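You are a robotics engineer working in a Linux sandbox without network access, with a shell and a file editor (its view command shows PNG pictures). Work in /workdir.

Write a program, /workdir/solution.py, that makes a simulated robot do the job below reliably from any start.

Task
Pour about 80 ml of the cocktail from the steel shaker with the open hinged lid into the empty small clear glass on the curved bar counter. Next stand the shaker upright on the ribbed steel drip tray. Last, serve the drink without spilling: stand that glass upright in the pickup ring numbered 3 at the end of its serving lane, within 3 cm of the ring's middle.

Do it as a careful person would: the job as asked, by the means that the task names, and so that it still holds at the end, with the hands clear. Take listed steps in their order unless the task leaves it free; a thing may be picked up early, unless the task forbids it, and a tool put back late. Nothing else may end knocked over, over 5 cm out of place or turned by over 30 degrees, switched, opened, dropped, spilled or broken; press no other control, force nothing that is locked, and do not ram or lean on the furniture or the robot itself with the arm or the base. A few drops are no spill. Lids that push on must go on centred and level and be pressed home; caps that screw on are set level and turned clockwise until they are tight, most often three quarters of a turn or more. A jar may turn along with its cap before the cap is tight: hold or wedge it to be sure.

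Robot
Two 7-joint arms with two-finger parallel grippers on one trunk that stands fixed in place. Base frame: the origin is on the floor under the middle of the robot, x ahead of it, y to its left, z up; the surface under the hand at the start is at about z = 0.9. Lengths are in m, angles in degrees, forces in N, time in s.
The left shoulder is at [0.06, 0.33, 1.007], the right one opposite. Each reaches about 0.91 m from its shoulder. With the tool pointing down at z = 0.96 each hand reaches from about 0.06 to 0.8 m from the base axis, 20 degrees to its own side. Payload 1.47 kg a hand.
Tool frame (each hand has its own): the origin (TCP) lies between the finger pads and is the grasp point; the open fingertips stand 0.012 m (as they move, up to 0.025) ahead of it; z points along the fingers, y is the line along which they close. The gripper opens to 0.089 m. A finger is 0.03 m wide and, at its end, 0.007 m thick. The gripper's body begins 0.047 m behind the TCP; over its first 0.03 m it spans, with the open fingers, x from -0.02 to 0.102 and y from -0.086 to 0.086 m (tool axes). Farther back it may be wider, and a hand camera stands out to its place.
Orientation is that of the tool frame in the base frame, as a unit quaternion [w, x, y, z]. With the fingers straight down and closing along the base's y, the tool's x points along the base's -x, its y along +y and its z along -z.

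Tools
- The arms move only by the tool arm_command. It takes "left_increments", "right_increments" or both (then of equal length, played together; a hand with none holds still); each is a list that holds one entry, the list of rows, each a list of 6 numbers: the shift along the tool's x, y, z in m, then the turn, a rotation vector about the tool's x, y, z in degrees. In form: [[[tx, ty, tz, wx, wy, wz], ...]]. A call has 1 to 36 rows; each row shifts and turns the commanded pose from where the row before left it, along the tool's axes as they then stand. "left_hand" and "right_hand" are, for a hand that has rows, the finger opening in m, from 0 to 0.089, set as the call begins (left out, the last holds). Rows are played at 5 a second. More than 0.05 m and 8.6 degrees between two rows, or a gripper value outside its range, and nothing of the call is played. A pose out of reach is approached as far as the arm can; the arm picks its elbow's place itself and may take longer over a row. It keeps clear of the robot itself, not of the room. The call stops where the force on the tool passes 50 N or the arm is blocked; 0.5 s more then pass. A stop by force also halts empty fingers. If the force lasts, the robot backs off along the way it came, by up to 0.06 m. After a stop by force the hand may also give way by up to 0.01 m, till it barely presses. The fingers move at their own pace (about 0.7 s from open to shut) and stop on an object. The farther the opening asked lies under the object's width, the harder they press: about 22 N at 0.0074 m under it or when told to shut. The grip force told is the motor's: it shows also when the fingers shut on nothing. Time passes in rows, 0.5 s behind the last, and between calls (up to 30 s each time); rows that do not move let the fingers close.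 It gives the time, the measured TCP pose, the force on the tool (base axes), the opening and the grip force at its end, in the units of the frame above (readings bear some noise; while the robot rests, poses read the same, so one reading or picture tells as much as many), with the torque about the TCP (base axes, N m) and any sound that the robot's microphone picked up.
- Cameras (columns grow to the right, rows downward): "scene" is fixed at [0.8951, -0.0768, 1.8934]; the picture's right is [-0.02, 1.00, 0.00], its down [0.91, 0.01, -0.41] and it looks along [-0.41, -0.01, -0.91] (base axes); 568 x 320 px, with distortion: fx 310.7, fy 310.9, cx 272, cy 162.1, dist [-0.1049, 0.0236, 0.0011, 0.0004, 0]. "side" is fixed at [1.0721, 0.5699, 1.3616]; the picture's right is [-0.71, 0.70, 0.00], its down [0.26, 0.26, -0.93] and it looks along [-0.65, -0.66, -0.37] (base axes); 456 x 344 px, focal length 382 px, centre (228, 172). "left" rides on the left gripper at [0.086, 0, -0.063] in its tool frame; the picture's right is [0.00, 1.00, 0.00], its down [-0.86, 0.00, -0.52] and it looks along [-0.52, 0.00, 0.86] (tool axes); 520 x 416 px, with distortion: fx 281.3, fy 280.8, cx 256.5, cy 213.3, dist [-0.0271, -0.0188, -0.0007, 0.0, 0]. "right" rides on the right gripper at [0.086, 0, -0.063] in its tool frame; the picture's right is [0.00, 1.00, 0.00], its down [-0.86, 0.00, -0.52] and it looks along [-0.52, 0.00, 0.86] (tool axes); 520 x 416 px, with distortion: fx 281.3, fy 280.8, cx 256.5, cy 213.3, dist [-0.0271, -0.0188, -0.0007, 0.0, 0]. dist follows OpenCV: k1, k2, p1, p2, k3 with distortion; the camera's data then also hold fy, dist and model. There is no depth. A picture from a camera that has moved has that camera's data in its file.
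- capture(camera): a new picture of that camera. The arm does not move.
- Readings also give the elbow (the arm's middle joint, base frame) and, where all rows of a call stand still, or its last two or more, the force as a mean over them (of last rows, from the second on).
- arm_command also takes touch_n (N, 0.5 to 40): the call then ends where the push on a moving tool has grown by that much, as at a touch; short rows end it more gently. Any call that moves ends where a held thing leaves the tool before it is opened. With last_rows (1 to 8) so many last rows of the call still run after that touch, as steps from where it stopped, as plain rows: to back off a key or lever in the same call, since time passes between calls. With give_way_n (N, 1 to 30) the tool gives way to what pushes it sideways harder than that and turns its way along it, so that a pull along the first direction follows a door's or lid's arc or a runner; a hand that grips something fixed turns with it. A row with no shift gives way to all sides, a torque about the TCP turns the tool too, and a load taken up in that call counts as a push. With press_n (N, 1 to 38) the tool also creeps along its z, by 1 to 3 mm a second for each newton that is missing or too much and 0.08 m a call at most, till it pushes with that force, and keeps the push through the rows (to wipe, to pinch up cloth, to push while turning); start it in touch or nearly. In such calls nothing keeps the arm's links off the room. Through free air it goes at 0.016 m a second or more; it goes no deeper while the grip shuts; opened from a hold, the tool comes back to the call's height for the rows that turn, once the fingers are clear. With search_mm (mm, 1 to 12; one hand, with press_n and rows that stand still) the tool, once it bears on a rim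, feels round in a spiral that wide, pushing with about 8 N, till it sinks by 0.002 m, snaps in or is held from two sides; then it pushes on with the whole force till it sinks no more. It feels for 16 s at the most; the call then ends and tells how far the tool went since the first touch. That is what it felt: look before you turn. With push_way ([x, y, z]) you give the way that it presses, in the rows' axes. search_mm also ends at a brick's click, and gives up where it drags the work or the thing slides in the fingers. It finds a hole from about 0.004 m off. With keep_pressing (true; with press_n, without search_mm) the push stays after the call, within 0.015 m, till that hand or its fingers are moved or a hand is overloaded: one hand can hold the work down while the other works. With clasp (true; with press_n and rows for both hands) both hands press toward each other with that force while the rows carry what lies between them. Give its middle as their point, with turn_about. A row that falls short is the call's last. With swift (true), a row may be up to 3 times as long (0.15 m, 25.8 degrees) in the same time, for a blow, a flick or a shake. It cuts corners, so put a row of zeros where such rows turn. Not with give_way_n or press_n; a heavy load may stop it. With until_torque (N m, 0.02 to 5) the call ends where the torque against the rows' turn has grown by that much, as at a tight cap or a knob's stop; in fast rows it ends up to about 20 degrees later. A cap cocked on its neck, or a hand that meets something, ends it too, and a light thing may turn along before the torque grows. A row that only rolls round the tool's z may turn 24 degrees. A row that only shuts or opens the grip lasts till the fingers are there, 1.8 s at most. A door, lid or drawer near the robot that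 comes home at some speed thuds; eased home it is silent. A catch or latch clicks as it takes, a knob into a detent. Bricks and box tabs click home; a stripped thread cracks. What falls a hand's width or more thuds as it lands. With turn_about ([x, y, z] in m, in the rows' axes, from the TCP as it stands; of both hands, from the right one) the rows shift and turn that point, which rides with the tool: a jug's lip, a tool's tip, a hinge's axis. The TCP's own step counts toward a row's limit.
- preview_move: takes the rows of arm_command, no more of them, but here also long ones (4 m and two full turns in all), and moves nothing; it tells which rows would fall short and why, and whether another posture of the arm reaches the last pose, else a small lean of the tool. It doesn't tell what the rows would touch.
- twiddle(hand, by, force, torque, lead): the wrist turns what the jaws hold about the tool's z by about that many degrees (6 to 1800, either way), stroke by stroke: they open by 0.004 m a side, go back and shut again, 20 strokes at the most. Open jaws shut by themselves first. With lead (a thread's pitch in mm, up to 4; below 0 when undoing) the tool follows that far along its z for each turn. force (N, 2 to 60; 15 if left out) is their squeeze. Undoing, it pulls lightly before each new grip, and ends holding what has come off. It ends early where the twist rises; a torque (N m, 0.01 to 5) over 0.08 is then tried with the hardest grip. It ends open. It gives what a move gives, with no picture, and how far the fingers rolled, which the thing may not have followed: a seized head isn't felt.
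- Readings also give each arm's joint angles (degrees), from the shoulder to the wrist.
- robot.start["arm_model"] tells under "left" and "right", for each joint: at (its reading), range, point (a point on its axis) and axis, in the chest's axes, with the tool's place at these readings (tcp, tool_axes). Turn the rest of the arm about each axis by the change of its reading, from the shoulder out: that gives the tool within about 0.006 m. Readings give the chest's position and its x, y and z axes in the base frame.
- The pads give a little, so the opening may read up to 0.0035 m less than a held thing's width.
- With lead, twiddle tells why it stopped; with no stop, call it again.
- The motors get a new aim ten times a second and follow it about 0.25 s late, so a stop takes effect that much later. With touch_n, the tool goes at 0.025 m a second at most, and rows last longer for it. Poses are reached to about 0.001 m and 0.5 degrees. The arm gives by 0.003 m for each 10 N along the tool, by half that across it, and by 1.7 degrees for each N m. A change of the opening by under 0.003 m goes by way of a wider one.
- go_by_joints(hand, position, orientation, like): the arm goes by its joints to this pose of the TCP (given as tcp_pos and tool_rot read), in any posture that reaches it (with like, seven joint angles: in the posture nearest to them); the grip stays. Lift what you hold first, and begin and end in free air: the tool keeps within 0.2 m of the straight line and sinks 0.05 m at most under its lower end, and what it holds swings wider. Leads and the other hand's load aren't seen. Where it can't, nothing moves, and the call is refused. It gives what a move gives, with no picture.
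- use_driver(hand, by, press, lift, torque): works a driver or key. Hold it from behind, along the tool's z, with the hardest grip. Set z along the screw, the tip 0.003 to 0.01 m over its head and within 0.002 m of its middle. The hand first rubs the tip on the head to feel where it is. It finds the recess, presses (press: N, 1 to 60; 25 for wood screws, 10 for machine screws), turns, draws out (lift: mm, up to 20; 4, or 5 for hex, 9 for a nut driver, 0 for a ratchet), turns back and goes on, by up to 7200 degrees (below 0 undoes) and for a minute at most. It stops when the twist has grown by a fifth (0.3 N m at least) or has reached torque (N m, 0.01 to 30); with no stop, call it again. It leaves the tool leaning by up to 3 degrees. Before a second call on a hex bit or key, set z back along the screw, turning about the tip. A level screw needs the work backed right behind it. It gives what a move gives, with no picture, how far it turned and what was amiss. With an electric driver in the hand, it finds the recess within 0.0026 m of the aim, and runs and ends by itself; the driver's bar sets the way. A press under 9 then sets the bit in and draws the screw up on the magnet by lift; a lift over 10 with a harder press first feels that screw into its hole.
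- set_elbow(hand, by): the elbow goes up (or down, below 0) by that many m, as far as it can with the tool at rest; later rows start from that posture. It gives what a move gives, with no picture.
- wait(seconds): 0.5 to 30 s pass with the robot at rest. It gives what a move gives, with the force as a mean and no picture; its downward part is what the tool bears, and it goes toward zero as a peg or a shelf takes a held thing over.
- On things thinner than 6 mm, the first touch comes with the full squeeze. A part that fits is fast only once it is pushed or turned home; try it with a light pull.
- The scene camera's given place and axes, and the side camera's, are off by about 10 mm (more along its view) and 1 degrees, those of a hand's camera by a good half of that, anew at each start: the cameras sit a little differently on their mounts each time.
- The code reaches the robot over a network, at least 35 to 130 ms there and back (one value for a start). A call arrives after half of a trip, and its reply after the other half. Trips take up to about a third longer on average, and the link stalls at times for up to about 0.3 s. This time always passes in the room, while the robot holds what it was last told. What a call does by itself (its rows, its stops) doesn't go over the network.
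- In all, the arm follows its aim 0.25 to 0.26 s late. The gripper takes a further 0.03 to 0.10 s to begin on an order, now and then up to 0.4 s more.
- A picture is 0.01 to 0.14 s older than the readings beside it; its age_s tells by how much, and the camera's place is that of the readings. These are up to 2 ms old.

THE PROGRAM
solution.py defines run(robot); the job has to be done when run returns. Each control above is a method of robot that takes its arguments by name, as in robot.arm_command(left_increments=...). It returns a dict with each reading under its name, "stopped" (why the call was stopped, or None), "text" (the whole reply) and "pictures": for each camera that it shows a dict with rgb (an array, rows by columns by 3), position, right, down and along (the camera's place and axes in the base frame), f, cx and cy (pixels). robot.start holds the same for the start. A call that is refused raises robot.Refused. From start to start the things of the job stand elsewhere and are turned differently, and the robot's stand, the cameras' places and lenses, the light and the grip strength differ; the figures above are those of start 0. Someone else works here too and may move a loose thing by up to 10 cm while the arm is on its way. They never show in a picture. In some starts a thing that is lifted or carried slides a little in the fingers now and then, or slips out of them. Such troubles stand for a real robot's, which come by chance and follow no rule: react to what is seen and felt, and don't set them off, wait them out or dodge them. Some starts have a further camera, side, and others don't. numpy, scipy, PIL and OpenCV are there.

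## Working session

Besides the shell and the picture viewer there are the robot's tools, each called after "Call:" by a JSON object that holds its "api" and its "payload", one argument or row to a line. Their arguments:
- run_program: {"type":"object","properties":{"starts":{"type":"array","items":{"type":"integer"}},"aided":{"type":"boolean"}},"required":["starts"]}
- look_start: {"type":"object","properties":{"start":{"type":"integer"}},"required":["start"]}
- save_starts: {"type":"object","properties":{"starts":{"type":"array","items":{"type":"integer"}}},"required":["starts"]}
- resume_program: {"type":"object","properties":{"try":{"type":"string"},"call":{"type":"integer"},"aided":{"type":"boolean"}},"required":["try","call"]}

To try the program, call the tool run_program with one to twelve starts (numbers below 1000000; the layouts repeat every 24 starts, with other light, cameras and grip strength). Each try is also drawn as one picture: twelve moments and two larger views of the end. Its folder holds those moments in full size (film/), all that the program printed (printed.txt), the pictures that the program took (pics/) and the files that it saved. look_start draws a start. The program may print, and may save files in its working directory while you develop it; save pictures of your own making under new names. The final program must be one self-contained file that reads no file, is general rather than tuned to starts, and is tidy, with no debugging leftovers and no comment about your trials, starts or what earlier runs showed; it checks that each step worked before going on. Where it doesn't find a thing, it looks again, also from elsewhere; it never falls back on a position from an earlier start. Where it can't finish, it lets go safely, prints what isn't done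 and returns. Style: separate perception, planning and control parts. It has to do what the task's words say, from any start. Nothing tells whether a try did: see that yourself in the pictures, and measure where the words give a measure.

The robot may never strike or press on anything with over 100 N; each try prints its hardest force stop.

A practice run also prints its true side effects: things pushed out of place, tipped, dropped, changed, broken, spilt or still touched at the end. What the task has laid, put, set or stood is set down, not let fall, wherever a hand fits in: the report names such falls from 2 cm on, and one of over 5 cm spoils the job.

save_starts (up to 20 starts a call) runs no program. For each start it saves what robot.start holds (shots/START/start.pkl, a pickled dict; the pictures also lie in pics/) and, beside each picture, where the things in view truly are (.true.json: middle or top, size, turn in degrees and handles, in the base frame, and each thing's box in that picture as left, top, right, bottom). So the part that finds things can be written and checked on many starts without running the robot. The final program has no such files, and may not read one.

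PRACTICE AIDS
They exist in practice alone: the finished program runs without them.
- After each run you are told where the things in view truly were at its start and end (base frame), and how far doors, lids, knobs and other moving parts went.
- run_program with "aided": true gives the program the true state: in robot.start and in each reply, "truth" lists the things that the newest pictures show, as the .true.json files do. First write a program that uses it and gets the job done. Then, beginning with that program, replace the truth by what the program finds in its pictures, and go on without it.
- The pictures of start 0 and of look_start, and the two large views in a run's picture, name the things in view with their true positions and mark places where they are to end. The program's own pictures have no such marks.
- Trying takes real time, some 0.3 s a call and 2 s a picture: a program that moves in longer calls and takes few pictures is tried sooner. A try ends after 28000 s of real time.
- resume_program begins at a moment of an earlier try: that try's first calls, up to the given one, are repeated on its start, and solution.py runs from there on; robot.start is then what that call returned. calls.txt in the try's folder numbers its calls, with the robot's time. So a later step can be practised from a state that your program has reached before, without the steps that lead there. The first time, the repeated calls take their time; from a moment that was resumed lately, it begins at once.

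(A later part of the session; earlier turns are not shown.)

View /workdir/v/a.png

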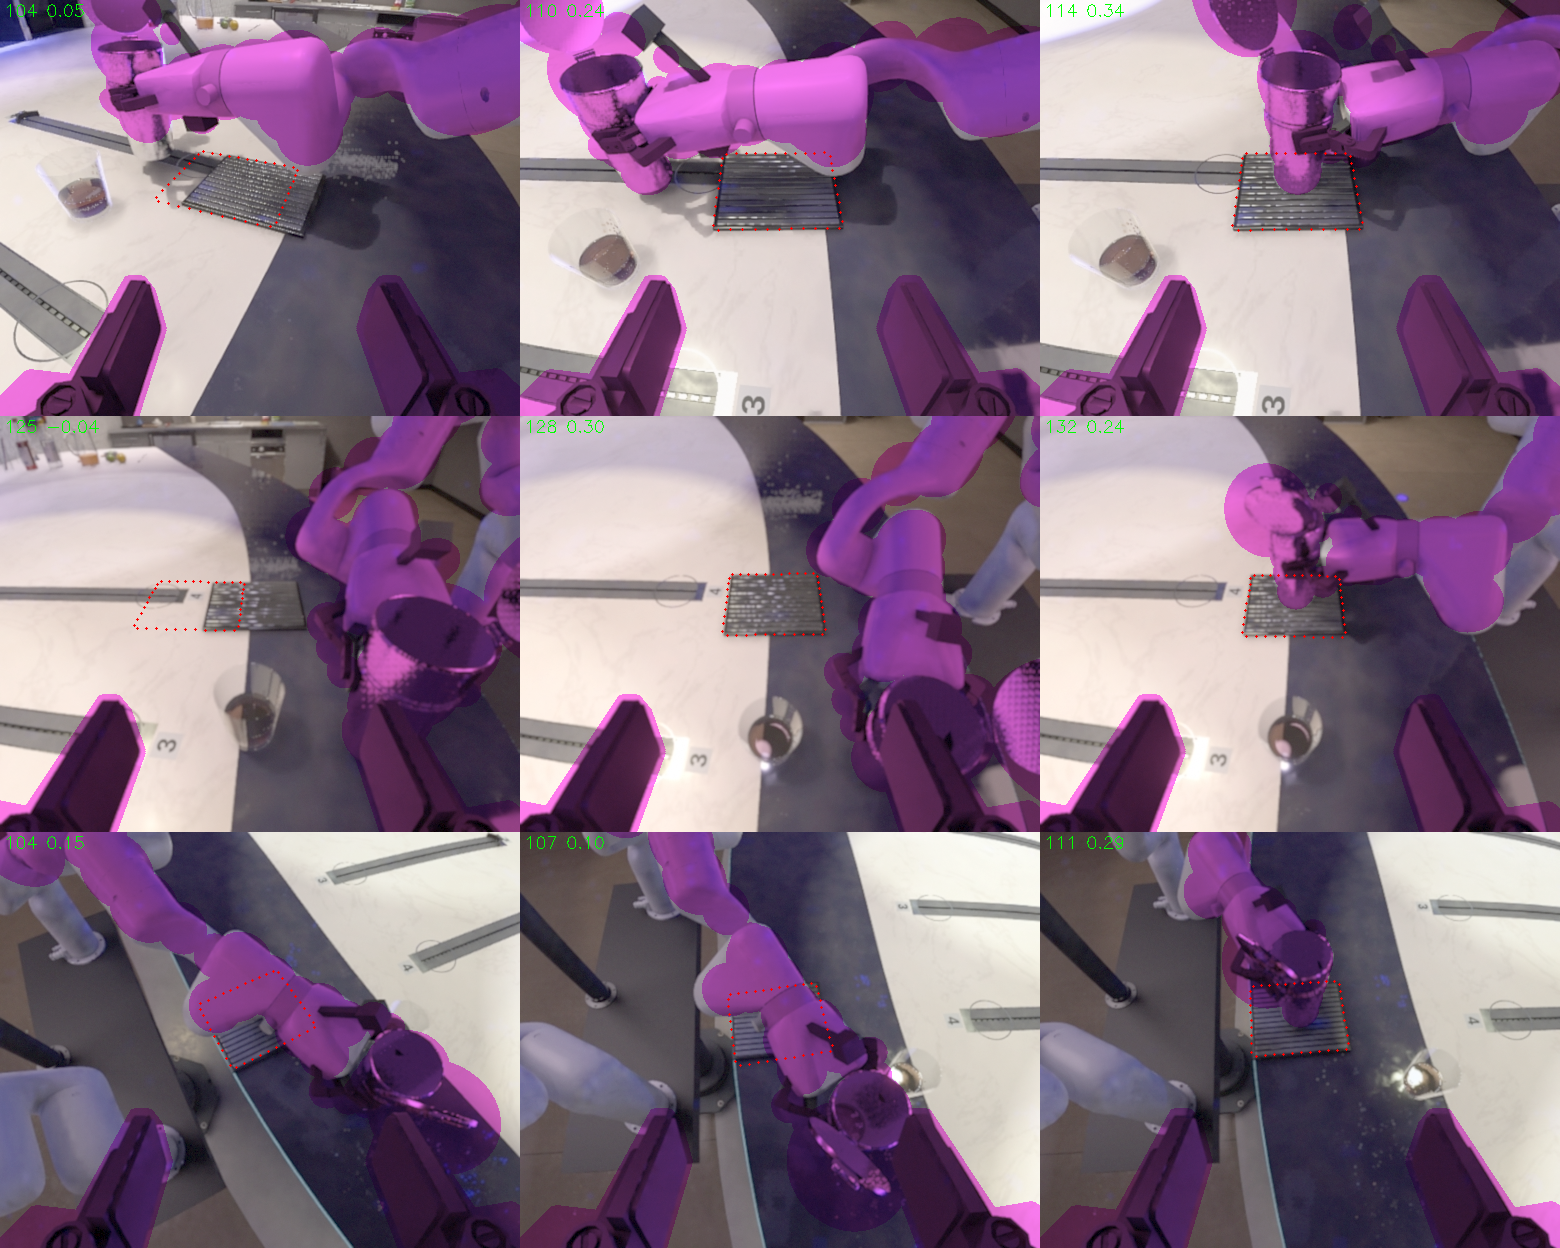

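```bash
cd /workdir && wc -l src/* && cat ed.py build.py
```

```text
  202 src/a_head.py
  152 src/b_kin.py
  472 src/c_see.py
  462 src/d_plan.py
  210 src/e_ctl.py
  389 src/f_job.py
 1887 total
def cut(s,a,b,new=''):
    i=s.index(a);j=s.index(b,i+1) if b else len(s);return s[:i]+new+s[j:]
def rep(s,a,b):
    assert a in s,a
    return s.replace(a,b)
class F:
    def __init__(s,p): s.p=p if '.' in p else __import__('glob').glob('/workdir/src/'+p+'*.py')[0];s.s=open(s.p).read()
    def __enter__(s): return s
    def __exit__(s,t,*a):
        if t is None: open(s.p,'w').write(s.s)
    def rep(s,a,b): s.s=rep(s.s,a,b)
    def cut(s,a,b,new=''): s.s=cut(s.s,a,b,new)
import glob,sys
parts=sorted(glob.glob('/workdir/src/*.py'))+['/workdir/dev_%s.py'%a for a in sys.argv[1:]]
open('/workdir/solution.py','w').write(''.join(open(p).read() for p in parts).rstrip()+'\n')
```

```bash
cd /workdir && cat src/a_head.py src/c_see.py
```

```text
"""Pour a drink from the shaker, put the shaker on the drip tray, serve the glass in ring 3.

The parts: the things' shapes, arm kinematics, perception, planning, control and the job.
Lengths are in m and angles in degrees, except joint angles (radians). A pose is a 4 x 4
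matrix in the base frame; a thing's own frame stands at the middle of its foot.
"""
from contextlib import suppress
from dataclasses import dataclass, field, replace
from functools import partial
from itertools import chain, islice, product
from types import SimpleNamespace

import cv2
import numpy as np
from scipy import ndimage
from scipy.spatial.transform import Rotation

# ======================================================================================
# The job and the shapes of its things
# ======================================================================================

DRINK_ML = 80.0
RING_NUMBER = 3
COUNTER_Z = 0.9
TRAY_HEIGHT = 0.011
TRAY_Z = COUNTER_Z + TRAY_HEIGHT
TRAY_CORNER = np.array([0.0935, 0.079, 0.0])    # from its middle, with x along its ribs
RING_RADIUS = 0.0465
LANE_WIDTH = 0.055
LABEL_BEFORE = 0.083            # a ring's number stands this far before its middle
NUMERAL_HEIGHT = 0.023
GLASS_FLOOR = (0.0275, 0.003)   # radius and height of the circle that shows at the glass's foot
GLASS_BOTTOM = (0.028, 0.008)   # radius and height of its inner bottom
SHAKER_BEAD = (0.0415, 0.124)
HINGE = (0.048, 0.168)          # the lid's hinge: out from the shaker's axis, up from its foot
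LID_RADIUS = 0.043
LID_LEAN = 25.0                 # the open lid leans outward by this much
NEWTON_PER_ML = 0.00981
EMPTY_SHAKER_ML = 223.0         # the empty shaker weighs as much as this much drink
CAPACITY_TILTS = (45.0, 60.0, 70.0, 74.5, 78.0, 81.3, 84.0, 88.0)
CAPACITY_ML = (420.0, 300.0, 192.0, 138.0, 96.0, 58.0, 33.0, 8.0)   # what the tilted shaker holds
UP = np.array([0.0, 0.0, 1.0])


@dataclass(frozen=True)
class Vessel:
    """A tapered cup, and how it is held: from the side, with the hand's camera on top."""
    name: str
    height: float
    foot_radius: float
    rim_radius: float
    grip_height: float
    grip_pitch: float
    grip_short: float           # the TCP stops this far short of the axis
    grip_width: float

    @property
    def slope(self):
        return (self.rim_radius - self.foot_radius) / self.height

    @property
    def balls(self):
        """Balls (x, y, z, radius) that cover it, in its own frame."""
        radii = np.linspace(self.foot_radius, self.rim_radius, 4) + 0.003
        balls = [(0, 0, z, r) for z, r in zip(np.linspace(0.015, self.height - 0.012, 4), radii)]
        return np.array(balls + [(*LID[:3, 3], LID_RADIUS + 0.008)] * (self is SHAKER))

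    def balls_at(self, pose):
        return np.column_stack([transform(pose, self.balls[:, :3]), self.balls[:, 3]])

    def grasp_pose(self, pose, yaw):
        """The pose of the tool that holds it, pointing along yaw."""
        return make_pose(pose[:3, 3] + UP * self.grip_height - heading(yaw) * self.grip_short,
                         tool_axes(yaw, self.grip_pitch))


SHAKER = Vessel("shaker", 0.165, 0.032, 0.042, 0.100, 15.0, 0.006, 0.079)
GLASS = Vessel("glass", 0.085, 0.029, 0.038, 0.060, 30.0, 0.004, 0.074)
TRAY = SimpleNamespace(name="tray")


@dataclass(frozen=True)
class Room:
    """The poses of the things, and what else the arms have to keep clear of. A thing in a hand is None here."""
    shaker: np.ndarray = None
    glass: np.ndarray = None
    tray: np.ndarray = None
    drink_ml: float = 0.0           # what the glass holds
    other_arm: np.ndarray = None    # balls (x, y, z, radius) of the other arm and its load
    unseen_z: float = COUNTER_Z     # up to this height the counter may bear things not yet seen

    def without(self, thing):
        return replace(self, **{thing.name: None})

    def having(self, thing, pose):
        return replace(self, **{thing.name: pose})

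    def tray_overlap(self, places):
        """How far places lie inside the tray's edge; below zero outside of it."""
        local = (places[..., :2] - self.tray[:2, 3]) @ self.tray[:2, :2]
        return np.min(TRAY_CORNER[:2] - np.abs(local), -1)

    def feet_at(self, places):
        """Where things stand at these places: on the tray or on the counter."""
        return at_height(places, COUNTER_Z + TRAY_HEIGHT * (self.tray is not None and self.tray_overlap(places) > 0))


class Setback(Exception):
    """A step did not work out, and may be tried anew."""


class NoWay(Setback):
    """The arm can't go on as planned."""


class Lost(Setback):
    """A thing is not where it was expected."""

    def __init__(self, name):
        super().__init__(f"the {name} is not in sight")
        self.name = name


class Trouble(Exception):
    """The job can't be finished."""


def fellow(vessel):
    return GLASS if vessel is SHAKER else SHAKER


def heading(azimuth):
    a = np.radians(azimuth)
    return np.array([np.cos(a), np.sin(a), 0.0])


def azimuth_of(vector):
    return float(np.degrees(np.arctan2(vector[1], vector[0])))


def wrapped(angle):
    return (angle + 180.0) % 360.0 - 180.0


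def distance(a, b):
    """Distance along the counter."""
    return float(np.hypot(a[0] - b[0], a[1] - b[1]))


def make_pose(position, rotation=np.eye(3)):
    pose = np.eye(4)
    pose[:3, :3], pose[:3, 3] = rotation, position
    return pose


def shifted(pose, offset):
    return make_pose(pose[:3, 3] + offset, pose[:3, :3])


def standing(place, turn=0.0, z=COUNTER_Z):
    """The pose of an upright thing. A shaker's x axis points to its hinge."""
    return make_pose([place[0], place[1], z], about_z(np.radians(turn)))


def transform(pose, points):
    return np.asarray(points) @ pose[..., :3, :3].swapaxes(-1, -2) + pose[..., None, :3, 3]


def grid(*axes):
    return np.stack(np.meshgrid(*axes, indexing="ij"), -1).reshape(-1, len(axes))


def at_height(places, z):
    return np.column_stack([places[:, :2], np.broadcast_to(z, len(places))])


def outline_points(thing, pose):
    ring = np.array([heading(a) for a in range(0, 360, 60)])
    if thing is TRAY:
        return transform(pose, ring * 0.08)
    return transform(pose, np.vstack([ring * thing.foot_radius, ring * thing.rim_radius + UP * thing.height]))


def about_z(a):
    c, s, o = np.cos(a), np.sin(a), np.zeros_like(a)
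    return np.stack([c, -s, o, s, c, o, o, o, o + 1], -1).reshape(np.shape(a) + (3, 3))


def about_y(a):
    c, s, o = np.cos(a), np.sin(a), np.zeros_like(a)
    return np.stack([c, o, s, o, o + 1, o, -s, o, c], -1).reshape(np.shape(a) + (3, 3))


def lid_frame():
    """The open lid in the shaker's frame: origin at its middle, x away from the hinge, z across."""
    rotation = about_y(np.radians(LID_LEAN - 90.0))
    return make_pose(np.array([HINGE[0], 0.0, HINGE[1]]) + 0.049 * rotation[:, 0], rotation)


LID = lid_frame()


# ======================================================================================
# Perception: the things' contours are projected into the hands' pictures and matched to their edges
# ======================================================================================

# A contour's score in one view is about 0.4 if edges follow it, 0 if it is hidden, and -DOUBT if none do.
DOUBT = 0.2
CHANGE_DOUBT = 0.17
FAINT_SCORE = 0.03
CLEAR_SCORE = 0.15
LEAST_LID = 0.2
LEAST_LEVEL = 0.2
LEAST_SUM = 0.6                 # over the views of a survey
LEAST_LEAD = 0.5
LEAST_RING = 1.0
SEARCH_REACH = 0.14             # a thing is sought this far round where it stood
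COUNTER_BOUNDS = ((0.32, 1.04), (-0.5, 0.6))
COUNTER_AREA = [np.arange(*bounds, 0.003) for bounds in COUNTER_BOUNDS]
LANES_X = 0.95                  # all lanes cross this line
NOMINAL_MOUNT = make_pose(CAMERA_PLACE, about_y(np.radians(-CAMERA_TILT)) @ about_z(np.pi / 2))
# The open left finger in the tool frame: its outline as the hand's camera sees it, and its knuckle.
FINGER = np.array([(0.0137, 0.0540, -0.027), (0.0137, 0.0524, 0.0120), (0.0137, 0.0470, 0.0120),
                   (0.0087, 0.0443, 0.0112), (-0.0144, 0.0443, 0.0112), (-0.0148, 0.0443, -0.026)])
KNUCKLE = np.array([(-0.0148, 0.0443, -0.05), (0.015, 0.075, -0.05), (0.015, 0.066, -0.027)])
# Numerals as lines through points (to the right, up), in shares of their height.
NUMERALS = {
    1: [(-.25, .33), (.03, .43), (.03, -.43), (-.25, -.43), (.3, -.43)],
    2: [(-.27, .36), (0, .44), (.2, .36), (.24, .18), (.05, -.08), (-.26, -.42), (.32, -.42)],
    3: [(-.25, .39), (.05, .44), (.22, .34), (.2, .12), (-.1, .03), (.2, -.06), (.26, -.28), (.05, -.44), (-.28, -.38)],
    4: [(.14, -.46), (.14, .44), (-.32, -.2), (.36, -.2)],
}


# ---- contours: a stack of points and of their tangents ----

def strokes(corners, count):
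    """A contour along a line through the corners."""
    corners = np.asarray(corners, float)
    steps = np.diff(corners, axis=0)
    ends = np.r_[0.0, np.cumsum(np.linalg.norm(steps, axis=1))]
    at = (np.arange(count) + 0.5) / count * ends[-1]
    k = np.searchsorted(ends, at) - 1
    tangents = steps[k] / np.diff(ends)[k, None]
    return np.stack([corners[k] + tangents * (at - ends[k])[:, None], tangents])


def circle(radius, z, count):
    angles = (np.arange(count) + 0.5) * 360.0 / count
    return np.array([[radius * heading(a) + UP * z for a in angles], [heading(a + 90.0) for a in angles]])


def inner_circle(drink_ml):
    """Radius and height of the circle that shows in the glass: the drink's surface, or else the floor."""
    bottom, z = GLASS_BOTTOM
    radius = np.cbrt(bottom ** 3 + 3e-6 * drink_ml * GLASS.slope / np.pi)
    return (radius, z + (radius - bottom) / GLASS.slope) if drink_ml > 0 else GLASS_FLOOR


def joined(*contours):
    return np.concatenate(contours, -2)


def with_mirror_image(contour):
    return joined(contour, contour * [1, -1, 1])


def placed(contour, positions, rotations=np.eye(3)):
    """The contour at many places."""
    points, tangents = (part @ rotations.swapaxes(-1, -2) for part in contour)
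    return points + positions[:, None], tangents


def contour_pieces(vessel, drink_ml):
    """Rim, sides, and inner circle or foot and bead. A piece has an angle from the eye's side (a fixed part and a
    share of the angle to the vessel's side), a radius, a height, and a length round or up the wall."""
    def ring(radius, z, count, weight=1.0):
        return [(a, 0, radius, z, weight * 2 * np.pi * radius / count, 0) for a in np.arange(count) * 2 * np.pi / count]

    def front(radius, z):
        return [(0, share, radius, z, 0.3 * radius, 0) for share in np.linspace(-0.8, 0.8, 7)]

    sides = [(0, side, vessel.foot_radius + vessel.slope * z, z, 0, 0.075 * vessel.height)
             for side in (-1, 1) for z in np.linspace(0.1, 0.7, 8) * vessel.height]
    bands = front(*SHAKER_BEAD) + front(vessel.foot_radius, 0.0)
    rest = bands if vessel is SHAKER else ring(*inner_circle(drink_ml), 20, 1.0 + 2.0 * drink_ml / DRINK_ML)
    return np.array(ring(vessel.rim_radius, vessel.height, 30) + sides + rest, np.float32).T


def vessel_contour(pieces, vessel, feet, eye):
    """What an eye sees of a vessel that stands at each of the places."""
    fixed, share, radius, z, round_, up = pieces
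    x, y, rise = (eye - feet).astype(np.float32).T[..., None]
    to_side = np.arccos(np.minimum((vessel.foot_radius + vessel.slope * rise) / np.hypot(x, y), 0.9))
    angle = np.arctan2(y, x) + fixed + share * to_side
    cos, sin, out = np.cos(angle), np.sin(angle), up * vessel.slope
    points = np.stack(np.broadcast_arrays(radius * cos, radius * sin, z), -1) + feet[:, None].astype(np.float32)
    return points, np.stack(np.broadcast_arrays(out * cos - round_ * sin, out * sin + round_ * cos, up), -1)


FINGER_CONTOUR = with_mirror_image(joined(strokes(FINGER[0:2], 14), strokes(FINGER[1:3], 4),
                                          strokes(FINGER[3:5], 10), strokes(FINGER[4:6], 12)))
LID_CONTOUR = circle(LID_RADIUS, 0.0, 32) @ LID[:3, :3].T + [[LID[:3, 3]], [np.zeros(3)]]
LANE_MARKS = joined(circle(RING_RADIUS, 0.0, 48), strokes([(-0.06, -0.03, 0.0), (-0.06, 0.03, 0.0)], 10),
                    *[strokes([(-0.065, y, 0.0), (0.3, y, 0.0)], 60) for y in np.array([-0.5, 0, 0.5]) * LANE_WIDTH])
TRAY_EDGE = strokes(np.array([(1, 1, 0), (-1, 1, 0), (-1, -1, 0), (1, -1, 0), (1, 1, 0)]) * TRAY_CORNER, 40)
TRAY_RIBS = joined(*[strokes(np.array([(-1, y, 0), (1, y, 0)]) * TRAY_CORNER, 5) for y in np.linspace(-0.92, 0.92, 16)])


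# ---- pictures ----

@dataclass(frozen=True)
class Shot:
    """A picture from a hand, and the balls (x, y, z, radius) of what may stand in its way."""
    hand: str
    picture: dict
    screens: np.ndarray


def blur(image, sigma):
    return cv2.GaussianBlur(image, (0, 0), sigma)


def edge_tensor(rgb, scale=1.0):
    """Each pixel's edge as a vector at twice its angle, and its energy."""
    smooth = blur(rgb.astype(np.float32), 0.6 * scale)
    gx, gy = (cv2.Scharr(smooth, cv2.CV_32F, *order, scale=scale / 32) for order in ((1, 0), (0, 1)))
    tensor = blur(np.dstack([part.sum(2) for part in (gx * gx - gy * gy, 2 * gx * gy, gx * gx + gy * gy)]), 0.6 * scale)
    return tensor[..., :2], tensor[..., 2]


def edge_field(rgb, scale=1.0):
    """The edges, scaled so that a faint one that stands out of the grain counts much like a strong one."""
    edges, energy = edge_tensor(rgb, scale)
    grain = np.exp(blur(np.log(energy + 0.05), 8.0 * scale))
    return 2 * edges / (energy + blur(energy, 1.5 * scale) + grain)[..., None]


class View:
    """A shot made ready for matching. offset is how far the camera sits off its nominal place, in the tool frame."""

    def __init__(self, shot, offset=np.zeros(3), scale=1.0):
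        picture = shot.picture
        self.rgb, self.edges = picture["rgb"], edge_field(picture["rgb"], scale)
        self.focal = (float(picture["f"]), float(picture.get("fy", picture["f"])))
        self.centre = (float(picture["cx"]), float(picture["cy"]))
        self.bend = [float(k) for k in picture.get("dist", (0, 0))[:2]]
        axes = np.array([picture[axis] for axis in ("right", "down", "along")]).T
        self.tool = make_pose(picture["position"], axes) @ np.linalg.inv(NOMINAL_MOUNT)
        self.pose = self.tool @ shifted(NOMINAL_MOUNT, offset)
        self.depth = np.full(self.rgb.shape[:2], 9.0, np.float32)      # how far each pixel sees unhindered
        self.screen(shot.screens)

    @property
    def eye(self):
        return self.pose[:3, 3]

    def local(self, points):
        return (points - self.eye).astype(np.float32) @ self.pose[:3, :3].astype(np.float32)

    def pixels(self, local):
        x, y = (local[..., k] / np.maximum(local[..., 2], 0.005) for k in (0, 1))
        square = np.minimum(x * x + y * y, 2.0)
        scale = 1 + square * (self.bend[0] + square * self.bend[1])
        return x * scale * self.focal[0] + self.centre[0], y * scale * self.focal[1] + self.centre[1]

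    def screen(self, balls):
        """Leave out what lies behind the balls."""
< truncated lines 369-381 >
..., outline, 0.0)
            cv2.polylines(self.depth, outline, True, 0.0, 9)

    def screen_marks(self, rings, tray):
        """Leave out the strong edges of the lanes, the rings and the tray."""
        marks = np.zeros(self.depth.shape, np.uint8)
        for ring in rings:
            points = self.local(transform(ring, LANE_MARKS[0]))
            points = points[points[:, 2] > 0.05]
            for u, v, depth in zip(*self.pixels(points), points[:, 2]):
                cv2.circle(marks, (int(u), int(v)), int(0.007 * self.focal[0] / depth) + 1, 1, -1)
        points = self.local(transform(tray, 1.06 * TRAY_EDGE[0]))
        if points[:, 2].min() > 0.03:
            cv2.fillPoly(marks, [np.int32(np.column_stack(self.pixels(points)))], 1)
        self.depth[(marks > 0) & (cv2.dilate(edge_tensor(self.rgb)[1], None) > 15.0)] = 0.0

    def sees(self, local):
        return (local[..., 2] > 0.01) & (local[..., 2] < cv2.remap(self.depth, *self.pixels(local), cv2.INTER_NEAREST))

    def support(self, points, tangents):
        """The scores of many contours: how well edges follow them."""
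        local, tangents = self.local(points), tangents.astype(np.float32) @ self.pose[:3, :3].astype(np.float32)
        du, dv = (tangents[..., k] * local[..., 2] - local[..., k] * tangents[..., 2] for k in (0, 1))
        square = du * du + dv * dv + 1e-16
        edge = cv2.remap(self.edges, *self.pixels(local), cv2.INTER_LINEAR)
        along = (edge[..., 0] * (dv * dv - du * du) - edge[..., 1] * 2 * du * dv) / square
        fit = along * np.abs(along) / (np.hypot(edge[..., 0], edge[..., 1]) + 1e-3)
        length = np.sqrt(square) / np.maximum(local[..., 2], 0.03) ** 2
        return ((fit - DOUBT) * self.sees(local) * length).sum(-1) / length.sum(-1)


# ---- searching ----

def score_map(score, axes):
    trials = grid(*axes)
    scores = [score(trials[k:k + 4000]) for k in range(0, len(trials), 4000)]
    return np.concatenate(scores).reshape([len(axis) for axis in axes])


def peaks(scores, axes, count, apart=3):
    """The places and heights of a map's highest peaks."""
    tops = np.flatnonzero(scores == ndimage.maximum_filter(scores, apart))
    tops = tops[np.argsort(-scores.flat[tops])[:count]]
    return grid(*axes)[tops], scores.flat[tops]


def climb(score, starts, steps):
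    """Refine each start with ever finer steps. Gives the results and their scores, the best first."""
    pattern = grid(*[(-1, 0, 1)] * len(steps)) * steps
    for scale in (1.0, 1.0, 0.5, 0.5, 0.25):
        trials = starts[:, None] + pattern * scale
        scores = np.array([score(nearby) for nearby in trials])
        starts = trials[np.arange(len(trials)), scores.argmax(1)]
    order = np.argsort(-scores.max(1))
    return starts[order], scores.max(1)[order]


def search(score, axes, count=12):
    return climb(score, peaks(score_map(score, axes), axes, count)[0], [(axis[1] - axis[0]) / 2 for axis in axes])


def around(middle, reach, step):
    return middle + step * np.arange(-int(reach / step), int(reach / step) + 1)


def agreement(views, score, axes):
    """The sum of the views' score maps; each view may be a few mm off."""
    total = sum(cv2.dilate(score_map(partial(score, view), axes), np.ones((5, 5))) for view in views)
    return blur(total, 1.2)


# ---- the things ----

def camera_offset(shots):
    """Where a hand's camera truly sits, from where its open fingers are in the pictures."""
    view = View(shots[0])
    view.edges, view.depth[:] = np.mean([edge_field(shot.picture["rgb"]) for shot in shots], 0), 9.0
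    axes = view.tool[:3, :3]
    return search(lambda offsets: view.support(*placed(FINGER_CONTOUR, view.tool[:3, 3] - offsets @ axes.T, axes)),
                  [around(0.0, 0.019, 0.001)] * 3)[0][0]


def turned_support(view, contour, trials, z):
    """The support of a contour at trials (x, y, turn)."""
    return view.support(*placed(contour, at_height(trials, z), about_z(np.radians(trials[:, 2]))))


def vessel_support(vessel, room):
    pieces = contour_pieces(vessel, room.drink_ml)
    return lambda view, places: view.support(*vessel_contour(pieces, vessel, room.feet_at(places), view.eye))


def change_doubt(change, scale):
    """What a finding has to score more, to be believed, if it differs that much from what was known."""
    return CHANGE_DOUBT * (1 - np.exp(-0.5 * (change / scale) ** 2))


def find_tray(views, middle, reach):
    """The tray's pose and score: roughly by its ribs, then exactly by its edge as well."""
    def support(contour, trials):
        return sum(turned_support(view, contour, trials, TRAY_Z) for view in views)

    axes = [around(middle[0], reach[0], 0.02), around(middle[1], reach[1], 0.02), np.arange(-90.0, 90.0, 15.0)]
    x, y, turn = search(partial(support, TRAY_RIBS), axes, 3)[0][0]
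    found, scores = search(lambda trials: (2 * support(TRAY_RIBS, trials) + support(TRAY_EDGE, trials)) / 3,
                           [around(x, 0.06, 0.004), around(y, 0.06, 0.004), around(turn, 8.0, 2.5)], 6)
    return standing(found[0], found[0][2], TRAY_Z), scores[0]


def find_vessel(views, vessel, room):
    """The pose, anywhere on the counter, on which the views agree best, and its lead over the next best."""
    places, scores = peaks(agreement(views, vessel_support(vessel, room), COUNTER_AREA), COUNTER_AREA, 2, 21)
    return make_pose(room.feet_at(places)[0]), scores[0] - max(scores[1], 0.0)


def find_vessel_again(view, vessel, room):
    """The pose and score of a vessel in one view, near where it stood."""
    old, support = getattr(room, vessel.name), vessel_support(vessel, room)
    step = 2.0 * np.linalg.norm(view.eye - old[:3, 3] - UP * vessel.height / 2) / view.focal[0]
    places, scores = search(
        lambda places: support(view, places) - change_doubt(np.linalg.norm(places - old[:2, 3], axis=1), 0.012),
        [around(middle, SEARCH_REACH, step) for middle in old[:2, 3]])
    return make_pose(room.feet_at(places)[0], old[:3, :3]), scores[0]


def find_lid(views, shaker, known):
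    """The shaker's pose, turned to where its open lid is seen, and the score. known: its turn is known."""
    (x, y, z), turns = shaker[:3, 3], np.arange(-180.0, 180.0, 2.0)
    axes = (around(x, 0.005, 0.002), around(y, 0.005, 0.002), turns + azimuth_of(shaker[:, 0]))
    scores = sum(score_map(partial(turned_support, view, LID_CONTOUR, z=z), axes).max((0, 1)) for view in views)
    scores = scores - known * change_doubt(turns, 8.0)
    return standing((x, y), axes[2][scores.argmax()], z), scores.max()


def lane_sides(start, end):
    return with_mirror_image(strokes([(start, LANE_WIDTH / 2, 0.0), (end, LANE_WIDTH / 2, 0.0)], 12))


def find_lanes(views):
    """The poses of the serving lanes, with x along them, from right to left."""
    def support(view, trials):
        return turned_support(view, lane_sides(-0.1, 0.2), np.insert(trials, 0, LANES_X, 1), COUNTER_Z)

    axes = (np.arange(-0.6, 0.75, 0.003), np.arange(-40.0, 40.0, 1.0))
    found, scores = peaks(agreement(views, support, axes), axes, 6, (101, 161))
    return [standing((LANES_X, y), turn) for y, turn in sorted(map(tuple, found[scores > LEAST_SUM]))]


def find_ring(views, lane):
    """The pose and score of the ring in which a lane ends."""
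    parts = ((circle(RING_RADIUS, 0.0, 32), 1.0), (lane_sides(-0.04, 0.04), 0.5), (lane_sides(-0.15, -0.07), -0.5))

    def support(view, places):
        feet = transform(lane, at_height(places, 0.0))
        return sum(weight * view.support(*placed(contour, feet, lane[:3, :3])) for contour, weight in parts)

    axes = (np.arange(-0.35, 0.15, 0.003), around(0.0, 0.016, 0.003))
    places, scores = peaks(agreement(views, support, axes), axes, 1)
    return lane @ standing(places[0], z=0.0), scores[0]


def numeral_image(number):
    image = np.full((240, 240), 255, np.uint8)
    cv2.polylines(image, [np.int32(120 + np.array(NUMERALS[number]) * [184, -184])], False, 0, 30)
    return blur(cv2.resize(image, (30, 30), interpolation=cv2.INTER_AREA).astype(np.float32), 1.2)


def read_number(views, ring):
    """The number on the label before a ring; None if no view shows it clearly."""
    steps = np.arange(21.5, -22, -1) * NUMERAL_HEIGHT / 23
    patch = transform(ring, at_height(grid(steps - LABEL_BEFORE, steps), 0.0)).reshape(44, 44, 3)
    votes = np.zeros(len(NUMERALS))
    for view in views:
        local = view.local(patch)
        if view.sees(local).mean() > 0.95:
            label = cv2.remap(view.rgb.mean(2, dtype=np.float32), *view.pixels(local), cv2.INTER_CUBIC)
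            likeness = np.array([cv2.matchTemplate(label, numeral_image(number), cv2.TM_CCOEFF_NORMED).max()
                                 for number in NUMERALS])
            votes += (likeness - likeness.mean()) * (likeness.max() > 0.8)
    return list(NUMERALS)[votes.argmax()] if votes.max() > 0.12 else None


def index_of(number, numbers):
    """Which ring bears the number: as read or, with its label hidden, as its two neighbours tell."""
    if numbers.count(number) == 1:
        return numbers.index(number)
    for k in range(1, len(numbers) - 1):
        if numbers[k] is None and {numbers[k - 1], numbers[k + 1]} == {number - 1, number + 1}:
            return k
    return None


def held_poses(vessel, tool, trials):
    """The held vessel's feet and axes for trials: how far its rim is off (ahead, aside, up), its pitch and roll."""
    upright = tool @ np.linalg.inv(vessel.grasp_pose(np.eye(4), 0.0))
    rotations = upright[:3, :3] @ Rotation.from_euler("yx", trials[:, 3:], degrees=True).as_matrix()
    return transform(upright, trials[:, :3] + UP * vessel.height) - rotations[..., 2] * vessel.height, rotations


def find_held(coarse, fine, vessel, drink_ml):
    """A held vessel's pose in the tool frame, and its score: by its rim, and the glass's floor or drink."""
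    contour = circle(vessel.rim_radius, vessel.height, 40)
    if vessel is GLASS:
        contour = joined(contour, circle(*inner_circle(drink_ml), 20))

    def support(view, trials):
        feet, rotations = held_poses(vessel, view.tool, trials)
        looks_in = ((view.eye - feet) * rotations[..., 2]).sum(1) > vessel.height + 0.012
        return view.support(*placed(contour, feet, rotations)) * looks_in - 0.005 * np.hypot(*trials[:, 3:].T)

    axes = [around(0.0, 0.03, 0.002), around(0.0, 0.007, 0.002), np.arange(-0.044, 0.009, 0.002),
            around(0.0, 30.0, 5.0), np.zeros(1)]
    starts = peaks(score_map(partial(support, coarse), axes), axes, 8)[0]
    starts = climb(partial(support, coarse), starts, [0.001, 0.001, 0.001, 2.0, 2.0])[0]
    found, scores = climb(partial(support, fine), starts, [0.0005, 0.0005, 0.0005, 1.0, 1.0])
    feet, rotations = held_poses(vessel, fine.tool, found[:1])
    return np.linalg.inv(fine.tool) @ make_pose(feet[0], rotations[0]), scores[0]


def find_level(view, glass, amounts):
    """Which of the amounts of drink the glass shows, and the score."""
    surfaces = np.stack([circle(*inner_circle(ml), 60) for ml in amounts], 1)
    scores = view.support(surfaces[0] + glass[:3, 3], surfaces[1])
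    k = scores.argmax()
    return amounts[k], scores[k] * (0 < k < len(amounts) - 1)


def believed(finding, least):
    return finding[0] if finding[1] > least else None


class Sight:
    """Finds the things in the hands' shots. It keeps what stays as it is: the cameras' places and the rings."""

    def __init__(self):
        self.offsets, self.rings, self.ring = {}, [], None

    def view(self, shot, room, thing):
        """The view of a shot, without what would hide the thing or look like it."""
        view = View(shot, self.offsets[shot.hand])
        view.screen_fingers()
        if thing is not SHAKER and room.shaker is not None:
            view.screen(SHAKER.balls_at(room.shaker))
        if thing is GLASS and room.tray is not None and room.drink_ml < DRINK_ML / 2:
            view.screen_marks(self.rings, room.tray)
        return view

    def survey(self, shots, drink_ml):
        """The room as the shots show it; what they don't show is None."""
        if self.ring is None:
            self.offsets = {hand: camera_offset([shot for shot in shots if shot.hand == hand])
                            for hand in {shot.hand for shot in shots}}
        views = [self.view(shot, Room(), None) for shot in shots]
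        tray = find_tray(views, np.mean(COUNTER_BOUNDS, 1), np.ptp(COUNTER_BOUNDS, axis=1) / 2)
        room = Room(tray=believed(tray, LEAST_SUM), drink_ml=drink_ml)
        shaker = believed(find_vessel(views, SHAKER, room), LEAST_LEAD)
        if shaker is not None:
            room = room.having(SHAKER, believed(find_lid(views, shaker, known=False), LEAST_LID))
        if self.ring is None:
            self.note_rings([self.view(shot, room, None) for shot in shots])
        glass = believed(find_vessel([self.view(shot, room, GLASS) for shot in shots], GLASS, room), LEAST_LEAD)
        return room.having(GLASS, glass)

    def note_rings(self, views):
        found = [find_ring(views, lane) for lane in find_lanes(views)]
        self.rings = [ring for ring, _ in found]
        k = index_of(RING_NUMBER, [read_number(views, ring) for ring in self.rings])
        self.ring = None if k is None else believed(found[k], LEAST_RING)

    def find(self, thing, shot, room):
        """A thing's pose, near where it stood, and its score."""
        view = self.view(shot, room, thing)
        if thing is TRAY:
            pose, score = find_tray([view], room.tray[:2, 3], (SEARCH_REACH, SEARCH_REACH))
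            return pose, score - change_doubt(distance(pose[:3, 3], room.tray[:3, 3]), 0.02)
        pose, score = find_vessel_again(view, thing, room)
        turned = believed(find_lid([view], pose, known=True), LEAST_LID) if thing is SHAKER else None
        return (pose if turned is None else turned), score

    def shows_place(self, thing, shot, room):
        """Whether the shot has a free view of where a thing stood."""
        view = self.view(shot, room, None)
        return view.sees(view.local(outline_points(thing, getattr(room, thing.name))[None])).mean() > 0.7

    def level(self, shot, room, about_ml):
        """The amount of drink in the glass, if its surface shows near the expected level."""
        return believed(find_level(self.view(shot, room, None), room.glass, around(about_ml, 18.0, 0.5)), LEAST_LEVEL)

    def held(self, vessel, shot, grip, drink_ml):
        """A held vessel's pose in the tool frame; its turn about its own axis is taken from the known grip."""
        coarse, fine = (View(shot, self.offsets[shot.hand], scale) for scale in (3.0, 1.0))
        amounts = {share * drink_ml * (vessel is GLASS) for share in (0.88, 1.0, 1.12)}
        seen = believed(max((find_held(coarse, fine, vessel, ml) for ml in amounts), key=lambda f: f[1]), CLEAR_SCORE)
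        return grip if seen is None else seen @ standing((0, 0), azimuth_of((np.linalg.inv(seen) @ grip)[:, 0]), 0.0)
```

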